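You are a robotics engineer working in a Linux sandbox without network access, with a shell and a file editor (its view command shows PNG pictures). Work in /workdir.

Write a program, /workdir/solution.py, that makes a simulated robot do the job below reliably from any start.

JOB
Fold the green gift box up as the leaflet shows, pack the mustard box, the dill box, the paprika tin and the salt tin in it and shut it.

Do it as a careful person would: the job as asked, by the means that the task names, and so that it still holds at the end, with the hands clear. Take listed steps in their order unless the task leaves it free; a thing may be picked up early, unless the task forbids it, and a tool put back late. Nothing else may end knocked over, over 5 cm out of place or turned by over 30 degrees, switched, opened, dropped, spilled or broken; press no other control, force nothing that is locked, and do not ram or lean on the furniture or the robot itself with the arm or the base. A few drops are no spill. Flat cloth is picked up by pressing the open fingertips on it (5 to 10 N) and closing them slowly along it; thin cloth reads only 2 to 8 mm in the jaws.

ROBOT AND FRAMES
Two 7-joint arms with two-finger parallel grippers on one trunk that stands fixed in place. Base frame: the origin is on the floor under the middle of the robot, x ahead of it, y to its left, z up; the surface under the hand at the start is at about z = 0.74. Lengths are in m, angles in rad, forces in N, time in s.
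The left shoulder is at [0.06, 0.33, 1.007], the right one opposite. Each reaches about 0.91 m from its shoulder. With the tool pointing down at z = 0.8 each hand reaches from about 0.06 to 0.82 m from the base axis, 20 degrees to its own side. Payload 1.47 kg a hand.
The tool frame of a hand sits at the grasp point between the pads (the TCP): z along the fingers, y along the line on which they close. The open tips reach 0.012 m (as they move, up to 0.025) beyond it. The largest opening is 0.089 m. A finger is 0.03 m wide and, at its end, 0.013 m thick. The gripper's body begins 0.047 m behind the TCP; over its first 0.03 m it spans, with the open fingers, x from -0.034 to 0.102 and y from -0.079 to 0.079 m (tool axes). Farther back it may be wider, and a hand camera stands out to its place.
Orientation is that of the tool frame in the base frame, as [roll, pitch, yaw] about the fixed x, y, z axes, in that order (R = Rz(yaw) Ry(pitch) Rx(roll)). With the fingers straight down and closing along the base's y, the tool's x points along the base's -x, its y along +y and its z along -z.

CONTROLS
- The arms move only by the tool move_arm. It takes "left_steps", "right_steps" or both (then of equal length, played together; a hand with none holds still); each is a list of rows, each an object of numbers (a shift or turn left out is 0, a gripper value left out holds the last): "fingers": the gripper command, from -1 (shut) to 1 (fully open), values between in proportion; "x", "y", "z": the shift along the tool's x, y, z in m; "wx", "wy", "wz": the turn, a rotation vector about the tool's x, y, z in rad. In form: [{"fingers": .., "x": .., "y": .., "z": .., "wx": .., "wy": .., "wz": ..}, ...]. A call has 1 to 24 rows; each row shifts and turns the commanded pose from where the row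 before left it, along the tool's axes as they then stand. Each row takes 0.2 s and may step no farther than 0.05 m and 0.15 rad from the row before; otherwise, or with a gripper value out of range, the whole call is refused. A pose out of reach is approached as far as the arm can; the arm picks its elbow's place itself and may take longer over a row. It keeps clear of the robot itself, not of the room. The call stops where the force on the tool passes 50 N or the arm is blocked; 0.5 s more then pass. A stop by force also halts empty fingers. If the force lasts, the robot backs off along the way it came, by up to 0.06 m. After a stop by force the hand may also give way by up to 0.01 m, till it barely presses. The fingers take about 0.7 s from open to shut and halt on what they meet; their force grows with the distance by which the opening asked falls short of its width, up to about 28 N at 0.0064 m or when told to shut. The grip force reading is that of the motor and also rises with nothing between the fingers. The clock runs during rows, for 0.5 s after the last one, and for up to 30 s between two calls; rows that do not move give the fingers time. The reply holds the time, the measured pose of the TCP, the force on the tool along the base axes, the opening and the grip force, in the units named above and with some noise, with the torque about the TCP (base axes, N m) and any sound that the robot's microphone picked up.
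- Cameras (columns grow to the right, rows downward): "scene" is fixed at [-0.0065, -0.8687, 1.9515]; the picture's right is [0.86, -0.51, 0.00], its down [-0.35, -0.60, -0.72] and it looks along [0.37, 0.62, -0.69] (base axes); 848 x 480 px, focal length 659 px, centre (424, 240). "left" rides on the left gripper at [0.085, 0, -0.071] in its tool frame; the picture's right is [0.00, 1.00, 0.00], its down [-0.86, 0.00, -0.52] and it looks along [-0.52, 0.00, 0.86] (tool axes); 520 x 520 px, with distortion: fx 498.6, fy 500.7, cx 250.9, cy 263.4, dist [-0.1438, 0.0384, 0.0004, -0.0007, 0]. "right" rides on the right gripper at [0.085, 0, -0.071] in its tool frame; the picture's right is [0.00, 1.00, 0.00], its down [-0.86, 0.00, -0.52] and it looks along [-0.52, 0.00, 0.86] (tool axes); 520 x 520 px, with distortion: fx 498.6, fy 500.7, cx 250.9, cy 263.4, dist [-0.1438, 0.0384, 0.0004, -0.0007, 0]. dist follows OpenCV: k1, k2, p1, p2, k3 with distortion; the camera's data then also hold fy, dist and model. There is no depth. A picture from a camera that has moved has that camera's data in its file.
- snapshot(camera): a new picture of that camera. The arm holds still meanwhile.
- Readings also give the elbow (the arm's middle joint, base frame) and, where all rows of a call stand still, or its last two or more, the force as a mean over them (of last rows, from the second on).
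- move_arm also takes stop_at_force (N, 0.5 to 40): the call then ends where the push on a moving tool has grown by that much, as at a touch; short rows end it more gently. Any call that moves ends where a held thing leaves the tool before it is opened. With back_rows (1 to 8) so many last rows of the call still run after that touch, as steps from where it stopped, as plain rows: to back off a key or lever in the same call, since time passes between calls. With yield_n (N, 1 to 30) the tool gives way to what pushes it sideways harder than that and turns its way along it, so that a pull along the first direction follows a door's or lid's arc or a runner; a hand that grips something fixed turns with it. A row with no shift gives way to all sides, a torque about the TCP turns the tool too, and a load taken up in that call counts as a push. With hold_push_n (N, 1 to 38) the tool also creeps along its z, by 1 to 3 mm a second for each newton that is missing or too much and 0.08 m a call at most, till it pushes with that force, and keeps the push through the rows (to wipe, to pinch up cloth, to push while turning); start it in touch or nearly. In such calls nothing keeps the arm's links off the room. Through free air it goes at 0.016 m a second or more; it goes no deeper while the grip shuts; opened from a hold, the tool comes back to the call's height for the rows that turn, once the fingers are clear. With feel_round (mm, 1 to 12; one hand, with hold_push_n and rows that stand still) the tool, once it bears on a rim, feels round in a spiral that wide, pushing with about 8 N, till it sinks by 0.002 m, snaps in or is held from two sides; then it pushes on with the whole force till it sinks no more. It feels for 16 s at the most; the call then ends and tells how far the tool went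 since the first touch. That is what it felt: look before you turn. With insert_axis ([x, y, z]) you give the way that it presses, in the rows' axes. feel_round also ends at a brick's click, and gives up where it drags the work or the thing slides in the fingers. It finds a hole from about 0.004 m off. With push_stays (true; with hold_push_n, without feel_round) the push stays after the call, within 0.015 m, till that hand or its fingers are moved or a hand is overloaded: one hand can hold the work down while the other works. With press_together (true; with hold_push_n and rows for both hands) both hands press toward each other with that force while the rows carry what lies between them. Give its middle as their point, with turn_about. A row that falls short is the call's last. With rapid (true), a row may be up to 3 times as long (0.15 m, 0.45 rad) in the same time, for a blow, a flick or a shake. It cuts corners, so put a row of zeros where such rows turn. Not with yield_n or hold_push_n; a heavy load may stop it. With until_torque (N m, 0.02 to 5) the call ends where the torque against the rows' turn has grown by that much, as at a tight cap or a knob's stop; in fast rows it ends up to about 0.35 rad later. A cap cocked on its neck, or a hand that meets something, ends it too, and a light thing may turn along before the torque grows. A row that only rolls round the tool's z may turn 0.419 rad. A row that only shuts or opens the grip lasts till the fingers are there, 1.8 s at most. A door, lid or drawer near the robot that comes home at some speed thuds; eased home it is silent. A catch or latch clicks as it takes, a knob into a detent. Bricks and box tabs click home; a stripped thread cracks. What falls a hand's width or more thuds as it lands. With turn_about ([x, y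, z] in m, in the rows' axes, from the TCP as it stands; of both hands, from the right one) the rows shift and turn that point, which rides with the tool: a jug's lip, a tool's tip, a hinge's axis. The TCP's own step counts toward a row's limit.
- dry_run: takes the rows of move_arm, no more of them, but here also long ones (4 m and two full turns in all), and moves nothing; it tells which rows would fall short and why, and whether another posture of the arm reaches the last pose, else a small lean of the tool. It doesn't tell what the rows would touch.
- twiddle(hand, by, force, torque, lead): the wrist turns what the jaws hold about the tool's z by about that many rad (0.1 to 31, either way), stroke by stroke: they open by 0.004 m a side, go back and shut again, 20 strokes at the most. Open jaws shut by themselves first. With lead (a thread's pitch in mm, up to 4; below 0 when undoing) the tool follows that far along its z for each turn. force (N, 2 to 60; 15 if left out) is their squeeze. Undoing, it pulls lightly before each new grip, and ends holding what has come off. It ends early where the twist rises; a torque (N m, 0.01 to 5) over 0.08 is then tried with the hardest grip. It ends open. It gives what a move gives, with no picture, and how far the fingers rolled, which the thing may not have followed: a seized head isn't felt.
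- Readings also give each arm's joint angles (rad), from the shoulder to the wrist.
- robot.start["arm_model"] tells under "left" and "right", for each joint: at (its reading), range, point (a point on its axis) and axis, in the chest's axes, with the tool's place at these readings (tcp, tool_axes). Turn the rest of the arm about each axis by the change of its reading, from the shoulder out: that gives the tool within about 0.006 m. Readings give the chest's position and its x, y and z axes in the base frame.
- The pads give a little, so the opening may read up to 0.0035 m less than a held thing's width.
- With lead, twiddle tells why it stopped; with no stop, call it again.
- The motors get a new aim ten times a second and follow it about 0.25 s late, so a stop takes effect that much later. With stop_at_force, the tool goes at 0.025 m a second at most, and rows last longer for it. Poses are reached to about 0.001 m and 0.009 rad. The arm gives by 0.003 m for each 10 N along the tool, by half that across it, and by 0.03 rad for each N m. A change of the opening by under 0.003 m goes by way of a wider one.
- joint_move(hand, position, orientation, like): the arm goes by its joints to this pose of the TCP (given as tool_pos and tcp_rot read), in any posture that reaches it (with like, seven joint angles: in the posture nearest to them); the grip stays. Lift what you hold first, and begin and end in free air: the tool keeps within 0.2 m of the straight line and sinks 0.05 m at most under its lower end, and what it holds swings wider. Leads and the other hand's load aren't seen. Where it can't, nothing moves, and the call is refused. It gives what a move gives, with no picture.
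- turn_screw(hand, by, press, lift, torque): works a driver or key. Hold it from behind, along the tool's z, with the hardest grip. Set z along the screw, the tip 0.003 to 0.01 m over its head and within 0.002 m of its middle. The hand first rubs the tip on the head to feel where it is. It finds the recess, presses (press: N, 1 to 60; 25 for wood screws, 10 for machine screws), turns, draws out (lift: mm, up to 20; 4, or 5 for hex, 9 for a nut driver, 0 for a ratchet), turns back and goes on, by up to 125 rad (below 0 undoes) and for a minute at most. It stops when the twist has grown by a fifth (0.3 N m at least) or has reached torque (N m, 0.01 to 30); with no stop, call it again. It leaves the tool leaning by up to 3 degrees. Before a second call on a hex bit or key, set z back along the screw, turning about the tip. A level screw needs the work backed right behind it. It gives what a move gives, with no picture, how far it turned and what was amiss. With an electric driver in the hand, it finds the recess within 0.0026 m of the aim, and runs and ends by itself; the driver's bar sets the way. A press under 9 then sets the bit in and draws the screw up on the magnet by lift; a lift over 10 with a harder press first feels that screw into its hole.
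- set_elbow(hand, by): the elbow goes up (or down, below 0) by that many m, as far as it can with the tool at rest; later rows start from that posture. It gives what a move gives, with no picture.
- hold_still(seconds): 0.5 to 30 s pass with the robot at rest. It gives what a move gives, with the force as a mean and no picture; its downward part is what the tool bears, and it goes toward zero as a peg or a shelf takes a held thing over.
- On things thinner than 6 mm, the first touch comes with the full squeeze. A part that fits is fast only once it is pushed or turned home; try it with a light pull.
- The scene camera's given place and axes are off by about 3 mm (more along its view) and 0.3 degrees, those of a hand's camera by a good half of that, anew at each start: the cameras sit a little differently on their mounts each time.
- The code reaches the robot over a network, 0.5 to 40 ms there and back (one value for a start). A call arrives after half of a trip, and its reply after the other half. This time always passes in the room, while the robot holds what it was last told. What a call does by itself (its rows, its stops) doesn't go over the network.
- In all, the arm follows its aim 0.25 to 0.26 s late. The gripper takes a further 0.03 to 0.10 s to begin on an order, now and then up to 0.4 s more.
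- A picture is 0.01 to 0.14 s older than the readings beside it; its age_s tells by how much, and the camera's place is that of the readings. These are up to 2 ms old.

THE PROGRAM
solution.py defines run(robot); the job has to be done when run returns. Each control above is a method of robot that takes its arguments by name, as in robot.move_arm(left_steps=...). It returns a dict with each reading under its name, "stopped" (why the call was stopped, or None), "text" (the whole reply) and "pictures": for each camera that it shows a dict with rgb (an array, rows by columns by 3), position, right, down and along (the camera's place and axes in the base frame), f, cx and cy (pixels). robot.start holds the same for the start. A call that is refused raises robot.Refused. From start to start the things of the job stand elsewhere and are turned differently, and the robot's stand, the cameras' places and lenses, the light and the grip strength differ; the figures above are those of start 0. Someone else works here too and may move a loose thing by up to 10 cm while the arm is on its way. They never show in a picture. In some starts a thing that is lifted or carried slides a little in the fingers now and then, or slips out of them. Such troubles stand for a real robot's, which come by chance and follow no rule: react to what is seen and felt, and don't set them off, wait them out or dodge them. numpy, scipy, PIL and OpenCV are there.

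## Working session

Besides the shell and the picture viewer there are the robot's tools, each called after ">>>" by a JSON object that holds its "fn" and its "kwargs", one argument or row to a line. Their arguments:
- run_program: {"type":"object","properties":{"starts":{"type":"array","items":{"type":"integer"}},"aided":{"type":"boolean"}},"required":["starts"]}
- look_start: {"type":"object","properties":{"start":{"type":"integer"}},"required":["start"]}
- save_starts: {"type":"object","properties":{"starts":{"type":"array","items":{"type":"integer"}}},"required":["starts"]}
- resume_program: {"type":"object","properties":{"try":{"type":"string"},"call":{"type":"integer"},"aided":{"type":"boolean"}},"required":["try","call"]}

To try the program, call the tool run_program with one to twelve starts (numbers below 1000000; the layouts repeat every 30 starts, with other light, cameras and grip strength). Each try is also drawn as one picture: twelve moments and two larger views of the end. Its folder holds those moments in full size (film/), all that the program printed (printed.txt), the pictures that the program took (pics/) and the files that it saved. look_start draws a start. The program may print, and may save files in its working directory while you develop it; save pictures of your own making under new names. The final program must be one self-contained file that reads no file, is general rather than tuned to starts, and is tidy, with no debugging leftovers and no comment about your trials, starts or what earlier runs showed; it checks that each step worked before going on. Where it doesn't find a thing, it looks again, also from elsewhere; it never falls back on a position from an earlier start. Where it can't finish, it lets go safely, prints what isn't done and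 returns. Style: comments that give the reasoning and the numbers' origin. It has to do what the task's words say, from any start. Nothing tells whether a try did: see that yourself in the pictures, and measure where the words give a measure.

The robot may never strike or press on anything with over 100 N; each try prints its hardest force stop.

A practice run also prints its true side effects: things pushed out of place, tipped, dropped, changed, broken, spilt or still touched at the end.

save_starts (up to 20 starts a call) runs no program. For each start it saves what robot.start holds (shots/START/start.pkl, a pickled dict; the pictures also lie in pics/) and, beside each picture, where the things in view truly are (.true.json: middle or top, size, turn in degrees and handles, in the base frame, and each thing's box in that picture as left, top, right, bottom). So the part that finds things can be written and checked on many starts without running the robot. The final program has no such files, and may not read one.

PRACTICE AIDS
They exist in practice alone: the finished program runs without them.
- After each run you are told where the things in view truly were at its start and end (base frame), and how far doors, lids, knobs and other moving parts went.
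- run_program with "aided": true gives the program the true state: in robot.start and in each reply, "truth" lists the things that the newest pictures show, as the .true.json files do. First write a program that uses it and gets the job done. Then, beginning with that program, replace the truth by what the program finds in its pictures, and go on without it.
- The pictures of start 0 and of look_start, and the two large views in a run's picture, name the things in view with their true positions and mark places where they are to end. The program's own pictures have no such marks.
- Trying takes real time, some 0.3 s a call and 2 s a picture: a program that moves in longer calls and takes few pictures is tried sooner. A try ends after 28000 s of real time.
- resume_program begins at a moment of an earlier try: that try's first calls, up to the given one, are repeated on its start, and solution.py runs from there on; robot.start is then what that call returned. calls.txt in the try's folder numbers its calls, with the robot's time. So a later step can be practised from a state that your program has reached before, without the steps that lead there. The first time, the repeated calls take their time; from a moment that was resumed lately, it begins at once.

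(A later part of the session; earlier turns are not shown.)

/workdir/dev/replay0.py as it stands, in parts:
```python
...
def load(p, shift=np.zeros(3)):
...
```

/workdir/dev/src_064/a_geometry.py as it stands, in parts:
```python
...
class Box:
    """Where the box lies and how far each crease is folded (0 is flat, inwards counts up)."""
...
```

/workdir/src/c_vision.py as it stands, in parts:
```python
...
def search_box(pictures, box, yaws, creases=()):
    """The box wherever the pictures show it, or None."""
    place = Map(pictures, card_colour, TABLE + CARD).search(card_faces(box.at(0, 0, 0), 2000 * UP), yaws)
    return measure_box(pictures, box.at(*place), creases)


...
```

```bash
cd /workdir; grep -n "^class " src/e_steps.py; sed -n '/^class Pack/,/^class BendLid/p' src/e_steps.py
```

```text
27:class Flap:
47:class Step:
149:class RaiseFront(Step):
276:class LiftBack(Step):
309:class CreaseBack(Step):
358:class FoldEars(Step):
408:class LiftSide(Step):
433:class RollSide(Step):
508:class Pack(Step):
739:class BendLidFlaps(Step):
830:class ShutLid(Step):
class Pack(Step):
    """The lid's wings will reach down along both sides, so the spices go in the middle: the two
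    boxes side by side, and a tin on each."""

    # (lean, way of the camera in the box). With the camera towards the lid, the hand has to lean away from it.
    HOLDS = ((18, 1), (0, -1), (-12, -1), (28, 1))

    def __init__(self, scene, spice, side):
        super().__init__(scene, 1)
        self.name, self.spice_name = f"pack the {spice}", spice
        self.slot = vec(33 * side, 2, CARD + SPICE_HEIGHT * (2 if self.spice.round else 1))     # of its top
        self.in_box = False
        self.wedged = False         # whether it may have fallen into the gap by the right wall
        self.fished = False         # whether it has been set in its slot from there
        self.corrections = 0        # how often it was to be set right within the box

    @property
    def spice(self):
        return self.scene.looks[self.spice_name]

    @property
    def top(self):
        return TABLE + self.slot[2] if self.in_box else SPICE_TOP

    def grip(self, top, heading, lean, opening, tilt=0, depth=13):
        """The fingers astride the spice with the camera towards the heading, their lowest corner that deep below
        its top. They lean about the line on which they close, so the pads lie flat all the same; a tilt about
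        the heading tilts the spice too."""
        x = vec(cos(heading), sin(heading), 0)
        R = axes(leaning(-x, lean), x)
        tip = top + UP * (FACE * abs(sin(lean)) - depth)
        pose = Pose(tip - R[:, 2] * tip_length(min(opening, self.spice.width)), R, opening)
        return swung(pose, R.T @ (top - UP * SPICE_HEIGHT / 2 - pose.p), x, tilt)

    def carry(self, box, lean, camera):
        """The poses beside the box, above the slot and in it. The spice comes in over the right wall, past the
        lid's wing, with its foot just 15 mm above the walls, so that it would not fall far."""
        # Down at the floor, the outer finger's knuckle clears the side wall only if the hand tilts inwards.
        tilt = 0 if self.spice.round else -12 * camera * np.sign(self.slot[0])
        pose = self.grip(box.to_base(self.slot), box.yaw + 90 * camera, lean, self.spice.width, tilt)
        # The full squeeze comes 6.4 mm short of the width. Fingers told to shut would flick a spice that slips out.
        pose = pose._replace(opening=self.spice.width - 9)
        above = shifted(pose, UP * (97 - self.slot[2]))
        return shifted(above, box.R @ U * (200 - self.slot[0])), above, pose

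    def paths(self, box):
        return [("right", [*self.carry(box, *self.HOLDS[0]), self.grip(box.to_base((-60, 0, 100)), box.yaw + 90, 18, 46)])]

    def gap(self, balls):
        """How far the balls keep from the tray's rim, the other spices and the box's walls."""
        scene = self.scene
        spices = [Block(vec(x, y, TABLE), turn(UP, yaw), vec(*SPICES[name].outline.max(0), SPICE_TOP - TABLE))
                  for name, (x, y, yaw) in scene.spices.items() if name != self.spice_name]
        return min(gap_between(balls, scene.rim()), gap_to_blocks(balls, spices + card_blocks(self.box, list(PANELS)[1:])))

    def plan(self, place, opening, depth=13):
        """The easiest way to a spice at that place by which it could be put down: (pose, lean, camera) or None."""
        chain, blocks = self.arms.chains["right"], card_blocks(self.box, list(PANELS)[1:]) + self.scene.obstacles()[:1]
        # Balls for the open tips, and for the room through which they shut: a rim there would be taken along.
        across = ((opening / 2 + 6, 6, 6), (min(opening, self.spice.width) / 2 + 4, 0, 9))
        tips = np.array([(x, s * y, tip_length(opening) - back, r) for y, back, r in across for x in (-9, 9) for s in (-1, 1)])
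        headings = place[2] + np.arange(0, 360, 18 if self.spice.round or depth == 0 else 180)
        ways = []
        for lean, camera in self.HOLDS:
            effort = self.scene.effort("right", self.carry(self.box, lean, camera))
            for heading, tilt in itertools.product(headings, (0, -12, 12) if self.in_box else (0,)):
                pose = self.grip(vec(*place[:2], self.top), heading, lean, opening, tilt, depth)
                gap = min(self.gap(np.c_[tips[:, :3] @ pose.R.T + pose.p, tips[:, 3]]), gap_to_blocks(hand_balls(pose), blocks))
                q = chain.solve(pose) if gap > -3 and effort < math.inf else None
                if q is not None:
                    cost = effort + chain.strain(q) + 0.1 * max(0, 6 - gap) + 0.01 * abs(lean) + 0.03 * abs(tilt)
                    ways.append((cost, pose, lean, camera))
        return min(ways, key=lambda way: way[0])[1:] if ways else None

    def drag_free(self, place):
        """Drags the spice, with the fingertips pressed lightly on its top, to the nearest place where it can be taken."""
        scene, arms, way = self.scene, self.arms, self.plan(place, 12, 0)
        along = vec(cos(place[2]), sin(place[2]), 0) * (self.spice.outline[:, 0].max() - self.spice.width / 2)

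        def free(shift):
            body = np.array([(*(place + shift + s * along)[:2], TABLE + 8, self.spice.width / 2) for s in (-1, 1)])
            return self.gap(body) > 3 and self.plan(place + shift, self.spice.width + 30)

        shifts = (distance * vec(cos(angle), sin(angle), 0) for distance in (18, 30, 42, 60, 80) for angle in range(0, 360, 30))
        shift = next(filter(free, shifts), None)
        if way is None or shift is None or self.in_box:     # card holds it back more than the fingertips can pull
            raise Failed(f"the {self.spice_name} cannot be got at")
        scene.go("right", shifted(way[0], 60 * UP))
        scene.busy.add("right")
        arms.move("right", [shifted(way[0], 6 * UP)], 20)
        arms.push("right", [arms.aim["right"]] * 8, -3 * UP)
        arms.push("right", [shifted(arms.aim["right"], shift * k / 12) for k in range(1, 13)], -3 * UP)
        self.rise()

    def rise(self):
        self.arms.move("right", [shifted(self.arms.aim["right"], by * UP) for by in (20, 85)], 20)
        self.scene.busy.discard("right")

    def find(self):
        """A spice that has slipped out may have fallen the other way up."""
        scene, name, near = self.scene, self.spice_name, self.arms.tip("right")[:2]
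        try:
            scene.find_spices([name], near)
        except Failed:
            scene.looks[name] = SPICES[name] if self.spice.label is None else overturned(self.spice)
            scene.find_spices([name], near)

    def is_held(self):
        return abs(self.arms.opening("right") - self.spice.width) <= 4

    def take(self):
        """Ends with the spice in the fingers. Returns the lean and the way of the camera."""
        scene, arms, name = self.scene, self.arms, self.spice_name
        for _ in range(5):
            if name not in scene.spices:
                self.find()
            thought = scene.spices.pop(name)
            way = self.plan(thought, self.spice.width + (12 if self.in_box else 18))
            if way is None:
                self.drag_free(thought)
                continue
            pose, lean, camera = way
            scene.go("right", backed(pose, 65))
            # A last look from close by, as the spice may have been moved meanwhile. The walls hide one that is in the box.
            picture = scene.picture("right")
            if self.in_box and box_moved(picture, self.box):
                raise Failed("the box is no longer where it was")
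            seen = thought if self.in_box else search_spice(picture, self.spice, self.top, thought, 25)
            if seen is not None:
                angle = 0 if self.spice.round else wrap(2 * (seen[2] - thought[2])) / 2
                if np.linalg.norm((seen - thought)[:2]) < 8 and abs(angle) < 8:
                    break
                scene.spices[name] = seen
        else:
            raise Failed(f"the {name} does not stay where it was seen")
        pose = swung(shifted(pose, (seen - thought) * [1, 1, 0]), vec(0, 0, tip_length(self.spice.width)), UP, angle)
        scene.busy.add("right")
        arms.move("right", [backed(pose, 30)], 25)
        if arms.touch("right", pose, 6):    # the fingers have met something on their way down
            arms.move("right", [backed(arms.aim["right"], 3)])
        arms.grip("right", self.spice.width - 9)
        if not self.is_held():
            raise Failed(f"the {name} is not in the fingers")
        return lean, camera

    def act(self):
        scene, arms = self.scene, self.arms
        if scene.busy:
            scene.let_go()
            scene.survey("right")
        if self.wedged:
            return self.fish_out()
        self.corrections += self.in_box
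        beside, above, pose = self.carry(self.box, *self.take())
        taken_at = arms.aim["right"]._replace(opening=pose.opening)
        lifted = shifted(taken_at, 75 * UP)
        try:
            arms.move("right", [lifted], 20, holding=True)
            if not self.is_held():
                raise Failed(f"the {self.spice_name} has slipped out of the fingers")
            scene.go("right", beside, holding=True)
            arms.move("right", [above], 30, holding=True)
            if box_moved(scene.picture("right"), self.box):
                raise Failed("the box is no longer where it was")
        except Failed:
            if self.is_held():      # it goes back where it came from
                scene.go("right", lifted, holding=True)
                self.put_down(taken_at)
            else:       # the hand stops up to 40 mm after the slip
                self.wedged = self.spice.round and self.box.from_base(arms.tip("right"))[0] < HALF_U
            raise
        self.put_down(pose)

    def fish_out(self):
        """Takes a tin from the gap by the right wall to its slot. Its metal mirrors the card there, so it is felt for.

        Whether it stands on its edge or leans on its neighbour, its rim can be taken along the wall, 25 mm up.
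        Tipped on by 40 degrees, it falls flat when it is let go; the arm can only tip it towards the front."""
        scene, arms, box, squeeze = self.scene, self.arms, self.box, self.spice.width - 9
        self.wedged = False
        upright = box.pose((70, self.slot[1], 20), -UP, U, self.spice.width + 14)       # 3 mm off the wall
        lifted = shifted(upright, 55 * UP)._replace(opening=squeeze)
        turned, tipped = (box.pose((*self.slot[:2], 75), leaning(-V, angle), V, squeeze) for angle in (15, 40))
        if scene.effort("right", [upright, lifted, turned, tipped]) == math.inf:
            raise Failed(f"the {self.spice_name} cannot be got at")
        scene.go("right", shifted(upright, 70 * UP))
        scene.busy.add("right")
        arms.move("right", [shifted(upright, 47 * UP)], 20)
        arms.touch("right", upright, 4)
        arms.grip("right", squeeze)
        if not self.is_held():
            raise Failed(f"the {self.spice_name} is not in the gap by the wall")
        arms.move("right", [lifted, turned, tipped], 12, holding=True)
        self.fished = arms.touch("right", shifted(tipped, -52 * UP))
        arms.grip("right", self.spice.width + 9)
        self.rise()
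        scene.spices.pop(self.spice_name, None)

    def put_down(self, pose):
        arms = self.arms
        arms.move("right", [shifted(pose, 12 * UP)], 20, holding=True)
        arms.touch("right", shifted(pose, -6 * UP))
        arms.grip("right", self.spice.width + 9)
        self.rise()

    def out_of_the_way(self, place):
        """The wings come down to 74 mm from the middle, and the tuck flap to 44 mm before it.
        A spice on the floor also has to keep to its own half."""
        outline = np.pad(self.spice.outline, ((0, 0), (0, 1))) @ turn(UP, place[2]).T + (*place[:2], TABLE)
        u, v, _ = self.box.from_base(outline).T
        return np.abs(u).max() < 72 and v.min() > -44 and (self.spice.round or (u * np.sign(self.slot[0])).min() > 2)

    def done(self):
        """A spice that is in the box but will not be set right is left there; shutting the lid shows whether it may."""
        scene, picture = self.scene, self.scene.survey("right")
        seen = search_spice(picture, self.spice, TABLE + self.slot[2], self.box.origin, 90)
        self.in_box = seen is not None and all(np.abs(self.box.from_base(seen)[:2]) < (HALF_U, HALF_V))
        if self.in_box and self.corrections < 2 and not self.out_of_the_way(seen):
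            scene.spices[self.spice_name] = seen
            return False
        return self.in_box or self.fished       # a tin that was fished out may lie with its label down


def on_lid(slope, along, inside=0.0, tuck=None):
    """A point `along` the lid from its hinge or, with the tuck flap's angle, along that from its crease."""
    point = vec(0, HALF_V, CARD / 2 + WALL)
    if tuck is not None:
        point, slope = on_lid(slope, LID), slope + tuck
    return point + along * vec(0, cos(slope), sin(slope)) + inside * vec(0, -sin(slope), cos(slope))


class BendLidFlaps(Step):
```

```bash
cd /workdir; cat dev/x_fix2.py; cat runs/064_start173/printed.txt; ls runs/064_start173/pics | grep png | tail -32 | tr '\n' ' '; grep -c . runs/064_start173/calls.txt; sed -n '/^2[5-9][0-9] /,$p' runs/064_start173/calls.txt | tr '\n' ';' | cut -c1-2500
```

```text
# outwards, v, yaw for mustard, dill, paprika, salt
CASES = [((0, -19, 0), None, (0, -26, 0), None), (None, (0, -19, 0), None, (0, -26, 0)), ((8, -15, 15), None, (20, 0, 0), None), (None, (8, -15, -15), None, (19, -12, 0)),
         ((-13, -14, 0), None, (10, -25, 0), None), ((20, 0, 0), None, None, None), (None, (24, 0, 0), None, None), (None, (14, -18, 0), (0, 26, 0), (0, 26, 0))]
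_put = Pack.put_down
def put_(self, pose):
    case = CASES[START % 8][list(SPICES).index(self.spice_name)]
    if case and not getattr(self, 'staged', False):
        self.staged = True; du, dv, dyaw = case
        pose = swung(shifted(pose, self.box.R @ vec(du * np.sign(self.slot[0]), dv, 0)), vec(0, 0, tip_length(42)), UP, dyaw)
        self.arms.move('right', [shifted(pose, UP * (97 - self.slot[2]))], 20); log('=== STAGED', self.spice_name, case)
    _put(self, pose)
Pack.put_down = put_
_pd = Pack.done
def pd_(s):
    r = _pd(s); spy = s.arms.robot
    if getattr(s, 'staged', False):
        T = spy.truth[s.spice_name]; q = s.box.at(*spy.true_place()).from_base(1000 * np.array(T['centre']))
        log('=== DONE', r, I_([*q, wrap(2 * (T.get('yaw', 0) - s.box.yaw - 90)) / 2, T.get('tilt', 0)]))
    return r
Pack.done = pd_
Stopped, as the mustard box is not to be seen. Not done: pack the mustard box, pack the dill box, pack the paprika tin, pack the salt tin, bend the lid's wings and tuck flap, shut the lid.
412_right.png 415_left.png 418_right.png 428_right.png 430_right.png 432_right.png 434_right.png 437_left.png 441_right.png 443_right.png 445_right.png 447_right.png 450_left.png 454_right.png 456_right.png 458_right.png 460_right.png 462_right.png 465_left.png 469_right.png 472_right.png 475_right.png 477_right.png 479_right.png 481_right.png 485_left.png 488_right.png 490_right.png 492_right.png 494_right.png 497_left.png 501_right.png 445
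250 464.0 s move_arm;251 465.6 s joint_move;252 467.3 s joint_move;253 468.7 s move_arm;254 468.7 s snapshot;255 470.2 s move_arm;256 472.7 s joint_move;257 472.8 s snapshot;258 474.0 s move_arm;259 477.7 s move_arm;260 478.8 s move_arm;261 480.3 s move_arm;262 483.1 s move_arm;263 485.3 s move_arm;264 485.3 s snapshot;265 487.0 s move_arm;266 488.1 s move_arm;267 489.6 s move_arm;268 491.5 s joint_move;269 492.4 s move_arm;270 492.5 s snapshot;271 496.2 s joint_move;272 497.4 s move_arm;273 499.4 s joint_move;274 499.5 s snapshot;275 500.8 s move_arm;276 501.9 s move_arm;277 504.4 s move_arm;278 505.6 s move_arm;279 506.7 s move_arm;280 508.7 s joint_move;281 509.9 s move_arm;282 509.9 s snapshot;283 512.5 s joint_move;284 514.0 s joint_move;285 514.0 s snapshot;286 524.5 s joint_move;287 524.5 s snapshot;288 535.2 s joint_move;289 535.3 s snapshot;290 546.5 s joint_move;291 546.5 s snapshot;292 557.3 s joint_move;293 559.7 s joint_move;294 559.7 s snapshot;295 569.5 s joint_move;296 570.9 s joint_move;297 571.0 s snapshot;298 580.1 s joint_move;299 580.1 s snapshot;300 589.1 s joint_move;301 589.1 s snapshot;302 598.6 s joint_move;303 598.6 s snapshot;304 608.3 s joint_move;305 609.9 s joint_move;306 609.9 s snapshot;307 620.7 s joint_move;308 622.8 s joint_move;309 622.9 s snapshot;310 624.6 s joint_move;311 624.7 s snapshot;312 634.9 s joint_move;313 634.9 s snapshot;314 644.1 s joint_move;315 644.2 s snapshot;316 653.2 s joint_move;317 653.3 s snapshot;318 662.5 s joint_move;319 664.0 s joint_move;320 664.1 s snapshot;321 672.8 s joint_move;322 675.5 s joint_move;323 675.5 s snapshot;324 685.4 s move_arm;325 687.4 s joint_move;326 687.4 s snapshot;327 689.6 s joint_move;328 690.6 s move_arm;329 690.6 s snapshot;330 699.9 s joint_move;331 699.9 s snapshot;332 710.2 s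 joint_move;333 710.3 s snapshot;334 718.8 s joint_move;335 718.8 s snapshot;336 728.4 s joint_move;337 730.8 s joint_move;338 730.8 s snapshot;339 741.1 s joint_move;340 743.8 s joint_move;341 743.8 s snapshot;342 753.3 s joint_move;343 753.3 s snapshot;344 762.0 s joint_move;345 762.1 s snapshot;346 771.0 s joint_move;347 771.0 s snapshot;348 780.0 s joint_move;349 782.4 s joint_move;350 782.4 s snapshot;351 791.5 s joint_move;352 794.3 s joint_move;353 794.4 s snapshot;354 796.9 s joint_move;355 797.0 s snapshot;356 805.7 s joint_move;357 805.7 s snapshot;358 814.4 s joint_move;359 814.4 s snapshot;360 824.1 s joint_move;361 824.2 s snapshot;362 833.3 s joint_move;363 834.9 s joint_move;
```

```bash
cd /workdir; for d in runs/05[0-2]_* runs/060_* runs/048_* runs/046_* runs/042_* runs/040_*; do if [ -f $d/log.txt ]; then awk -v d=$d '/^STEP/{s=$0} /FAILED.*(held thing|slipped|not in the fingers)/{ if (s ~ /pack/) print d, substr(s,11,14), "|", prev }  /^[0-9]+ t/{prev=$3" "$5}' $d/log.txt; fi; done; grep -L "folded, packed" runs/05[0-2]_*/printed.txt runs/060_*/printed.txt | while read f; do echo $f; cut -c1-150 $f; done
```

```text
runs/050_start120 the mustard bo | move<grip:1676 453,154,26
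runs/051_start132 the mustard bo | move<grip:1687 365,183,26
runs/051_start133 the paprika ti | move<grip:1687 277,34,8
runs/051_start139 the paprika ti | move<grip:1687 429,212,8
runs/051_start143 the paprika ti | move<grip:1687 303,169,20
runs/060_start165 the salt tin c | move<grip:1698 342,107,8
runs/060_start166 the mustard bo | move<grip:1698 235,150,25
runs/046_start19 the mustard bo | move<act:1626 181,0,87
runs/046_start19 the salt tin c | move<grip:1620 457,-30,25
runs/040_start25 the dill box c | move<grip:1610 355,42,25
runs/040_start27 the salt tin c | move<travel:1617 307,100,81
runs/040_start8 the dill box c | move<act:1618 33,2,86
runs/050_start123/printed.txt
Stopped, as no free way for the right hand to [ 502.  271. 1147.]. Not done: lift the right side wall, roll the right side wall over the ears, lift th
runs/050_start124/printed.txt
Stopped, as no free way for the right hand to [ 504.  272. 1147.]. Not done: lift the right side wall, roll the right side wall over the ears, lift th
runs/050_start130/printed.txt
Stopped, as the right hand cannot get to [715. -48. 909.]. Not done: bend the lid's wings and tuck flap, shut the lid.
runs/052_start144/printed.txt
Stopped, as the paprika tin is not to be seen. Not done: pack the paprika tin, pack the salt tin, bend the lid's wings and tuck flap, shut the lid.
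runs/060_start158/printed.txt
Stopped, as it did not come out as it should. Not done: shut the lid.
```

```bash
cd /workdir; python - <<'EOF'
from PIL import Image
import glob
ps=sorted(glob.glob('runs/064_start173/pics/*.png'))
sel=[p for p in ps if 295<int(p.split('/')[-1][:3])<345][:12]
print([p.split('/')[-1] for p in sel])
im=Image.new('RGB',(1600,1200))
for i,p in enumerate(sel): im.paste(Image.open(p).convert('RGB').resize((400,400)),(400*(i%4),400*(i//4)))
im.save('/tmp/m.png')
EOF
```

```text
['298_right.png', '306_right.png', '312_right.png', '316_left.png', '324_left.png', '328_right.png', '330_right.png', '332_right.png', '335_right.png', '338_left.png', '341_right.png', '344_right.png']
```

View /tmp/m.png

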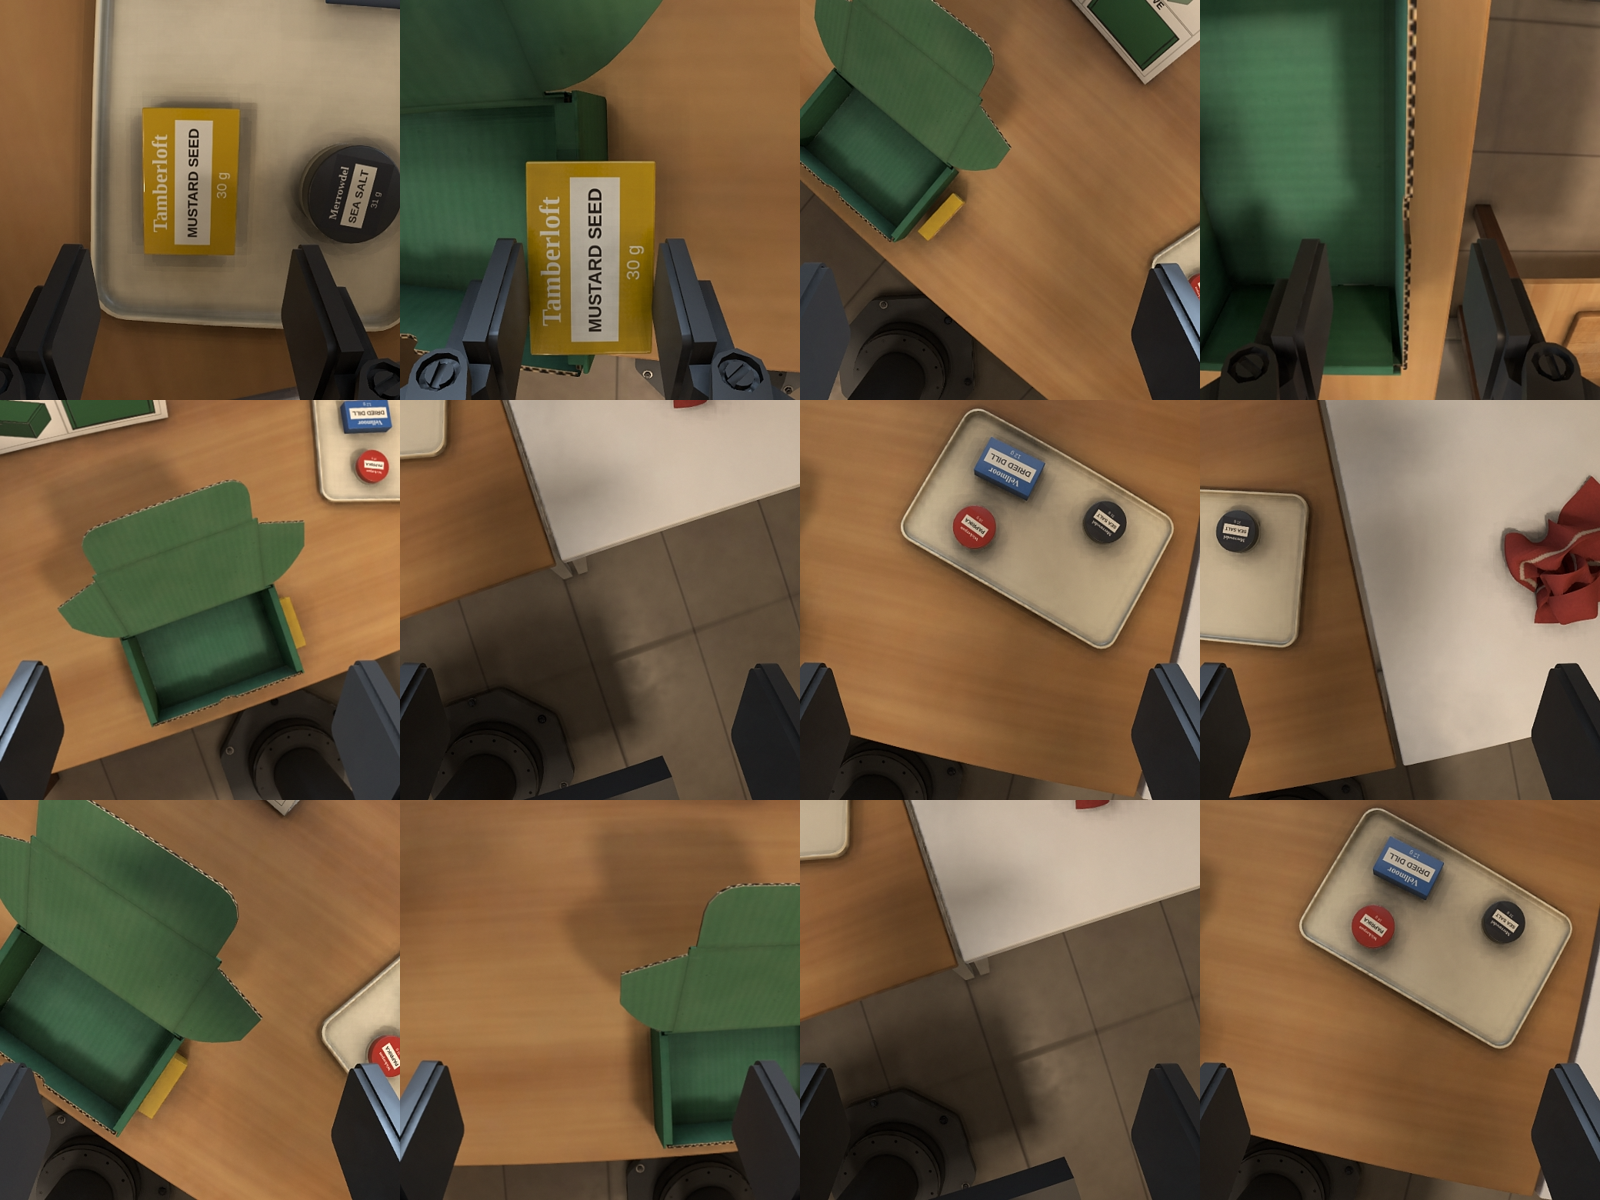

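```bash
cd /workdir; ls runs/064_start173/pics | grep png | awk -F_ '$1>255 && $1<330' | tr '\n' ' '; echo; sed -n '/^23[0-9] /,/^27[0-2] /p' runs/064_start173/calls.txt | tr '\n' ';'; echo; for p in runs/064_start173/pics/{2[7-9]?,30?,31?,324}_*.json; do echo $p $(cut -c1-170 $p); done
python - <<'EOF'
from PIL import Image
import glob
ps=sorted(glob.glob('/workdir/runs/064_start173/pics/*.png'))
sel=[p for p in ps if 262<int(p.split('/')[-1][:3])<325][-9:]
print([p.split('/')[-1] for p in sel])
im=Image.new('RGB',(1200,1200))
for i,p in enumerate(sel): im.paste(Image.open(p).convert('RGB').resize((400,400)),(400*(i%3),400*(i//3)))
im.save('/tmp/m.png')
EOF
```

```text
269_left.png 290_left.png 295_right.png 298_right.png 306_right.png 312_right.png 316_left.png 324_left.png 328_right.png 
230 426.3 s snapshot;231 427.9 s move_arm;232 429.3 s joint_move;233 430.4 s move_arm;234 434.5 s move_arm;235 436.3 s move_arm;236 438.5 s move_arm;237 440.3 s move_arm;238 444.8 s hold_still;239 446.5 s move_arm;240 448.5 s move_arm;241 449.7 s move_arm;242 451.8 s move_arm;243 453.9 s move_arm;244 455.7 s move_arm;245 456.8 s move_arm;246 458.1 s move_arm;247 460.1 s joint_move;248 462.0 s move_arm;249 462.1 s snapshot;250 464.0 s move_arm;251 465.6 s joint_move;252 467.3 s joint_move;253 468.7 s move_arm;254 468.7 s snapshot;255 470.2 s move_arm;256 472.7 s joint_move;257 472.8 s snapshot;258 474.0 s move_arm;259 477.7 s move_arm;260 478.8 s move_arm;261 480.3 s move_arm;262 483.1 s move_arm;263 485.3 s move_arm;264 485.3 s snapshot;265 487.0 s move_arm;266 488.1 s move_arm;267 489.6 s move_arm;268 491.5 s joint_move;269 492.4 s move_arm;270 492.5 s snapshot;
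runs/064_start173/pics/290_left.json {"position": [0.5683, 0.1743, 1.2408], "right": [-0.2946, -0.9556, 0.0008], "down": [-0.9556, 0.2946, -0.0005], "along": [0.0003, -0.001, -1.0], "f": 498.6, "cx": 250.9,
runs/064_start173/pics/295_right.json {"position": [0.5938, 0.136, 1.2656], "right": [0.6573, -0.7536, -0.0043], "down": [-0.7536, -0.6573, -0.0017], "along": [-0.0015, 0.0044, -1.0], "f": 498.6, "cx": 250.9,
runs/064_start173/pics/298_right.json {"position": [0.6682, -0.2469, 0.9302], "right": [0.9735, -0.2289, -0.0016], "down": [-0.2227, -0.9484, 0.226], "along": [-0.0532, -0.2197, -0.9741], "f": 498.6, "cx": 25
runs/064_start173/pics/306_right.json {"position": [0.58, 0.1446, 0.9417], "right": [-0.0095, -0.9776, -0.2102], "down": [-0.9743, -0.0383, 0.2222], "along": [-0.2252, 0.2068, -0.9521], "f": 498.6, "cx": 250.
runs/064_start173/pics/312_right.json {"position": [0.5926, 0.1366, 1.2657], "right": [0.6606, -0.7507, -0.0002], "down": [-0.7507, -0.6606, -0.0001], "along": [-0.0001, 0.0003, -1.0], "f": 498.6, "cx": 250.9
runs/064_start173/pics/316_left.json {"position": [0.4793, 0.2091, 0.9249], "right": [-0.9997, -0.0212, 0.0006], "down": [-0.0179, 0.8545, 0.5192], "along": [-0.0115, 0.519, -0.8546], "f": 498.6, "cx": 250.9
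runs/064_start173/pics/324_left.json {"position": [0.5968, 0.1398, 1.2657], "right": [-0.3351, -0.9422, -0.0002], "down": [-0.9421, 0.3351, -0.0057], "along": [0.0054, -0.0018, -1.0], "f": 498.6, "cx": 250.9
['269_left.png', '290_left.png', '295_right.png', '298_right.png', '306_right.png', '312_right.png', '316_left.png', '324_left.png']
```

View /tmp/m.png

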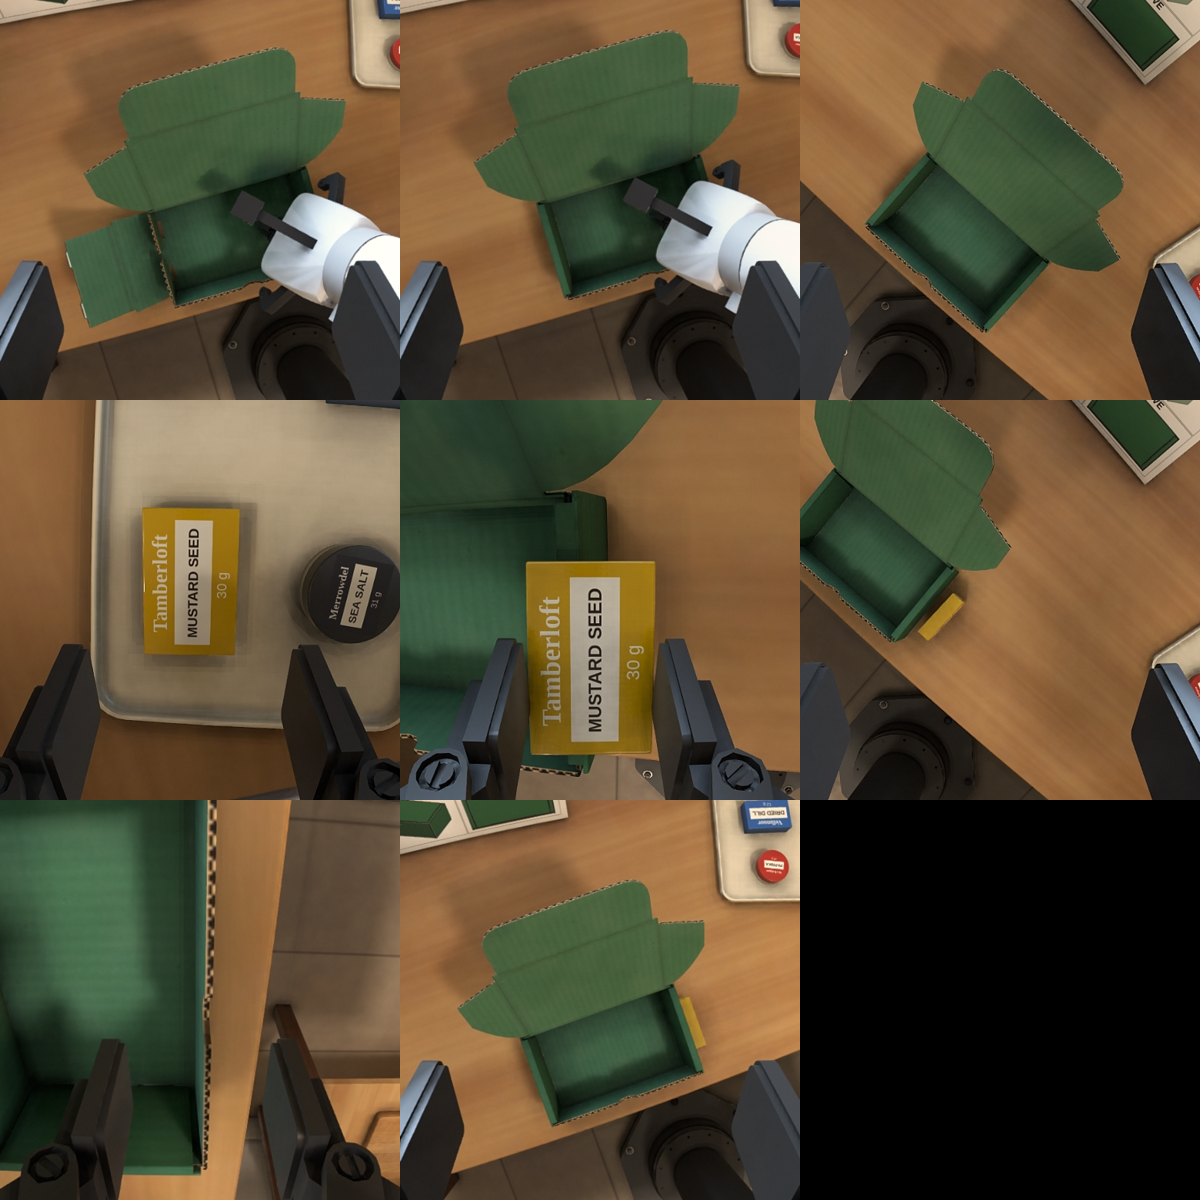

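```bash
cd /workdir; cat > /tmp/ih.py <<'EOF'
import sys; sys.path.insert(0,'/workdir/dev')
from replay0 import *
from PIL import ImageDraw
ims=[]
for s in range(170,180):
    for p in sorted(glob.glob(f'/workdir/runs/064_start{s}/pics/*_right.png')):
        j=json.load(open(p[:-4]+'.json')); 
        if 0.925<j['position'][2]<0.96 and j['position'][1]>0 and int(os.path.basename(p)[:3])>250:
            im=np.array(Image.open(p).convert('RGB')).astype(float)
            y=(im[...,0]>100)&(im[...,2]<0.35*im[...,0])&(im[...,1]>0.65*im[...,0])
            if y.sum()>8000:
                yy,xx=np.nonzero(y); print(s,os.path.basename(p),j['position'],j['along'],'rows',np.percentile(yy,[0.5,99.5]),'cols',np.percentile(xx,[0.5,99.5]))
                I=Image.open(p).convert('RGB').resize((300,300)); ImageDraw.Draw(I).text((5,5),str(s)); ims.append(I); break
im=Image.new('RGB',(1500,600))
for i,I in enumerate(ims[:10]): im.paste(I,(300*(i%5),300*(i//5)))
im.save('/tmp/m.png')
b0=Box(520,120,-90,{**dict.fromkeys(['front','back',('outer',1),('outer',-1),('strip',1),('strip',-1),('inner',1),('inner',-1)],90),**{(e+' ear',s):90 for e in('front','back') for s in(-1,1)},'lid':-35})
for n in ('295_right','312_right'):
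    b=search_box([load(f'/workdir/runs/064_start173/pics/{n}.png')],b0,range(-120,-60,5),['lid']); print(n,b.x,b.y,b.yaw,b.folds['lid'])
EOF
OMP_NUM_THREADS=1 python /tmp/ih.py
```

```text
170 323_right.png [0.578, 0.1478, 0.9415] [-0.2234, 0.2039, -0.9532] rows [220. 485.] cols [153. 340.]
171 308_right.png [0.5838, 0.1468, 0.943] [-0.2278, 0.2028, -0.9524] rows [220. 485.] cols [154. 339.]
173 306_right.png [0.58, 0.1446, 0.9417] [-0.2252, 0.2068, -0.9521] rows [212. 459.] cols [166. 331.]
176 322_right.png [0.4742, 0.2604, 0.9444] [-0.274, 0.1405, -0.9514] rows [221. 477.] cols [155. 335.]
177 361_right.png [0.5809, 0.1492, 0.9411] [-0.231, 0.1974, -0.9528] rows [232. 492.] cols [161. 342.]
178 317_right.png [0.5283, 0.1602, 0.9428] [-0.2708, 0.1396, -0.9525] rows [230. 482.] cols [154. 332.]
179 328_right.png [0.6248, 0.148, 0.9439] [-0.2334, 0.2012, -0.9514] rows [223. 486.] cols [159. 343.]
295_right 525.6243022327388 139.772015920624 -90.83760592258626 -41.39657268358651
312_right 530.2298518158782 298.17939998556375 -88.63137793292051 -42.19560716306294
```

View /tmp/m.png

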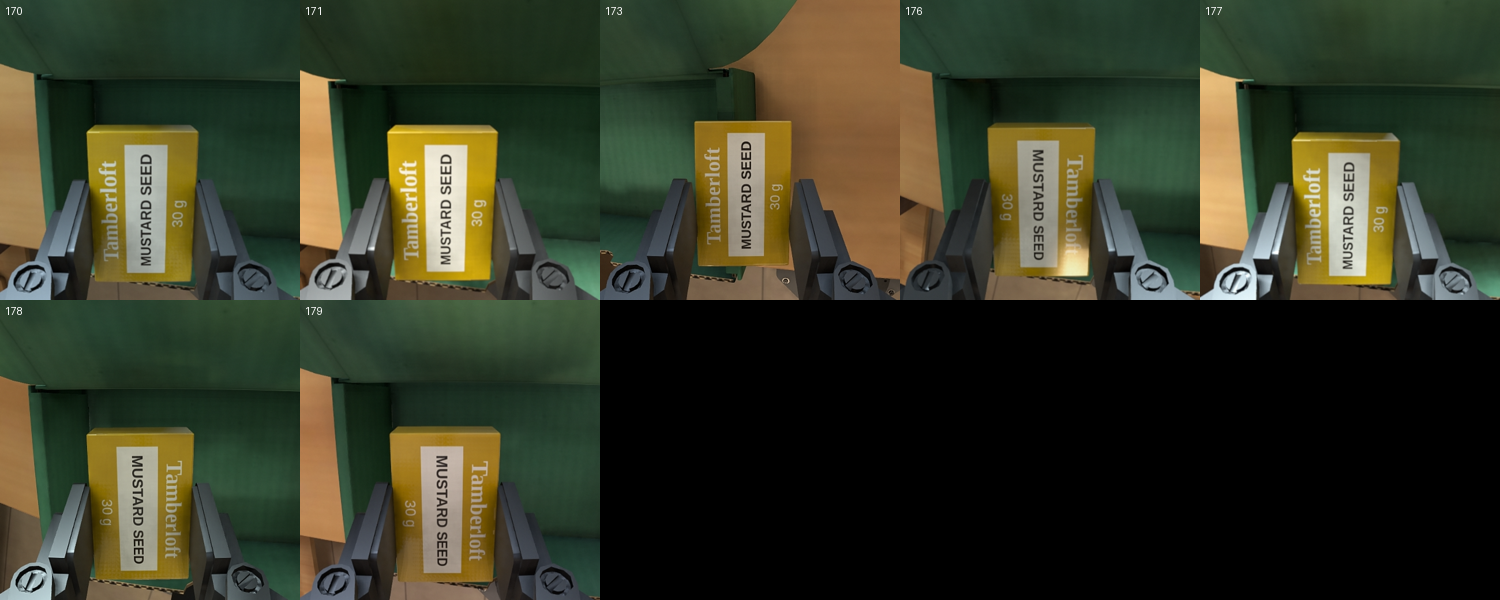

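```bash
cd /workdir; python - <<'EOF'
from PIL import Image, ImageDraw
import glob
ps=sorted(glob.glob('/workdir/runs/052_start144/pics/*.png'))
names=[p.split('/')[-1] for p in ps]
print(names[30:70])
EOF
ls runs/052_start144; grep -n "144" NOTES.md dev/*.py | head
```

```text
['287_left.png', '307_left.png', '312_right.png', '316_right.png', '323_right.png', '330_right.png', '333_right.png', '342_right.png', '349_right.png', '353_right.png', '365_right.png', '368_left.png', '372_right.png', '374_right.png', '376_right.png', '379_left.png', '382_left.png', '385_right.png', '387_right.png', '389_right.png', '392_left.png', '396_right.png', '399_left.png', '402_right.png', '404_right.png', '406_right.png', '410_left.png', '412_left.png', '415_right.png', '417_right.png', '419_right.png', '423_left.png', '426_right.png', '429_left.png', '432_right.png', '434_right.png', '436_right.png', '440_left.png', '442_left.png', '445_right.png']
calls.txt
film
film.png
pics
printed.txt
solution.py
dev/e_topple.py:344:        walk((129, 105, 26), (130, 90, 26), (144, 90, 26), (158, 90, 26))
dev/e_topple.py:354:        # The ears show best how far the wall has been bent: 161 degrees leave them at -42, and 144 at -5.
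dev/solution_052.py:1384:        walk((129, 105, 26), (130, 90, 26), (144, 90, 26), (158, 90, 26))
dev/solution_052.py:1394:        # The ears show best how far the wall has been bent: 161 degrees leave them at -42, and 144 at -5.
dev/solution_060.py:1384:        walk((129, 105, 26), (130, 90, 26), (144, 90, 26), (158, 90, 26))
dev/solution_060.py:1394:        # The ears show best how far the wall has been bent: 161 degrees leave them at -42, and 144 at -5.
dev/solution_064.py:1384:        walk((129, 105, 26), (130, 90, 26), (144, 90, 26), (158, 90, 26))
dev/solution_064.py:1394:        # The ears show best how far the wall has been bent: 161 degrees leave them at -42, and 144 at -5.
dev/t_st.py:3:    f=f'/workdir/runs/052_start144/pics/{n}.png'
dev/t_up.py:11:for run,i in (('054_start144',0),('054_start144',1),('056_start144',0)):
```

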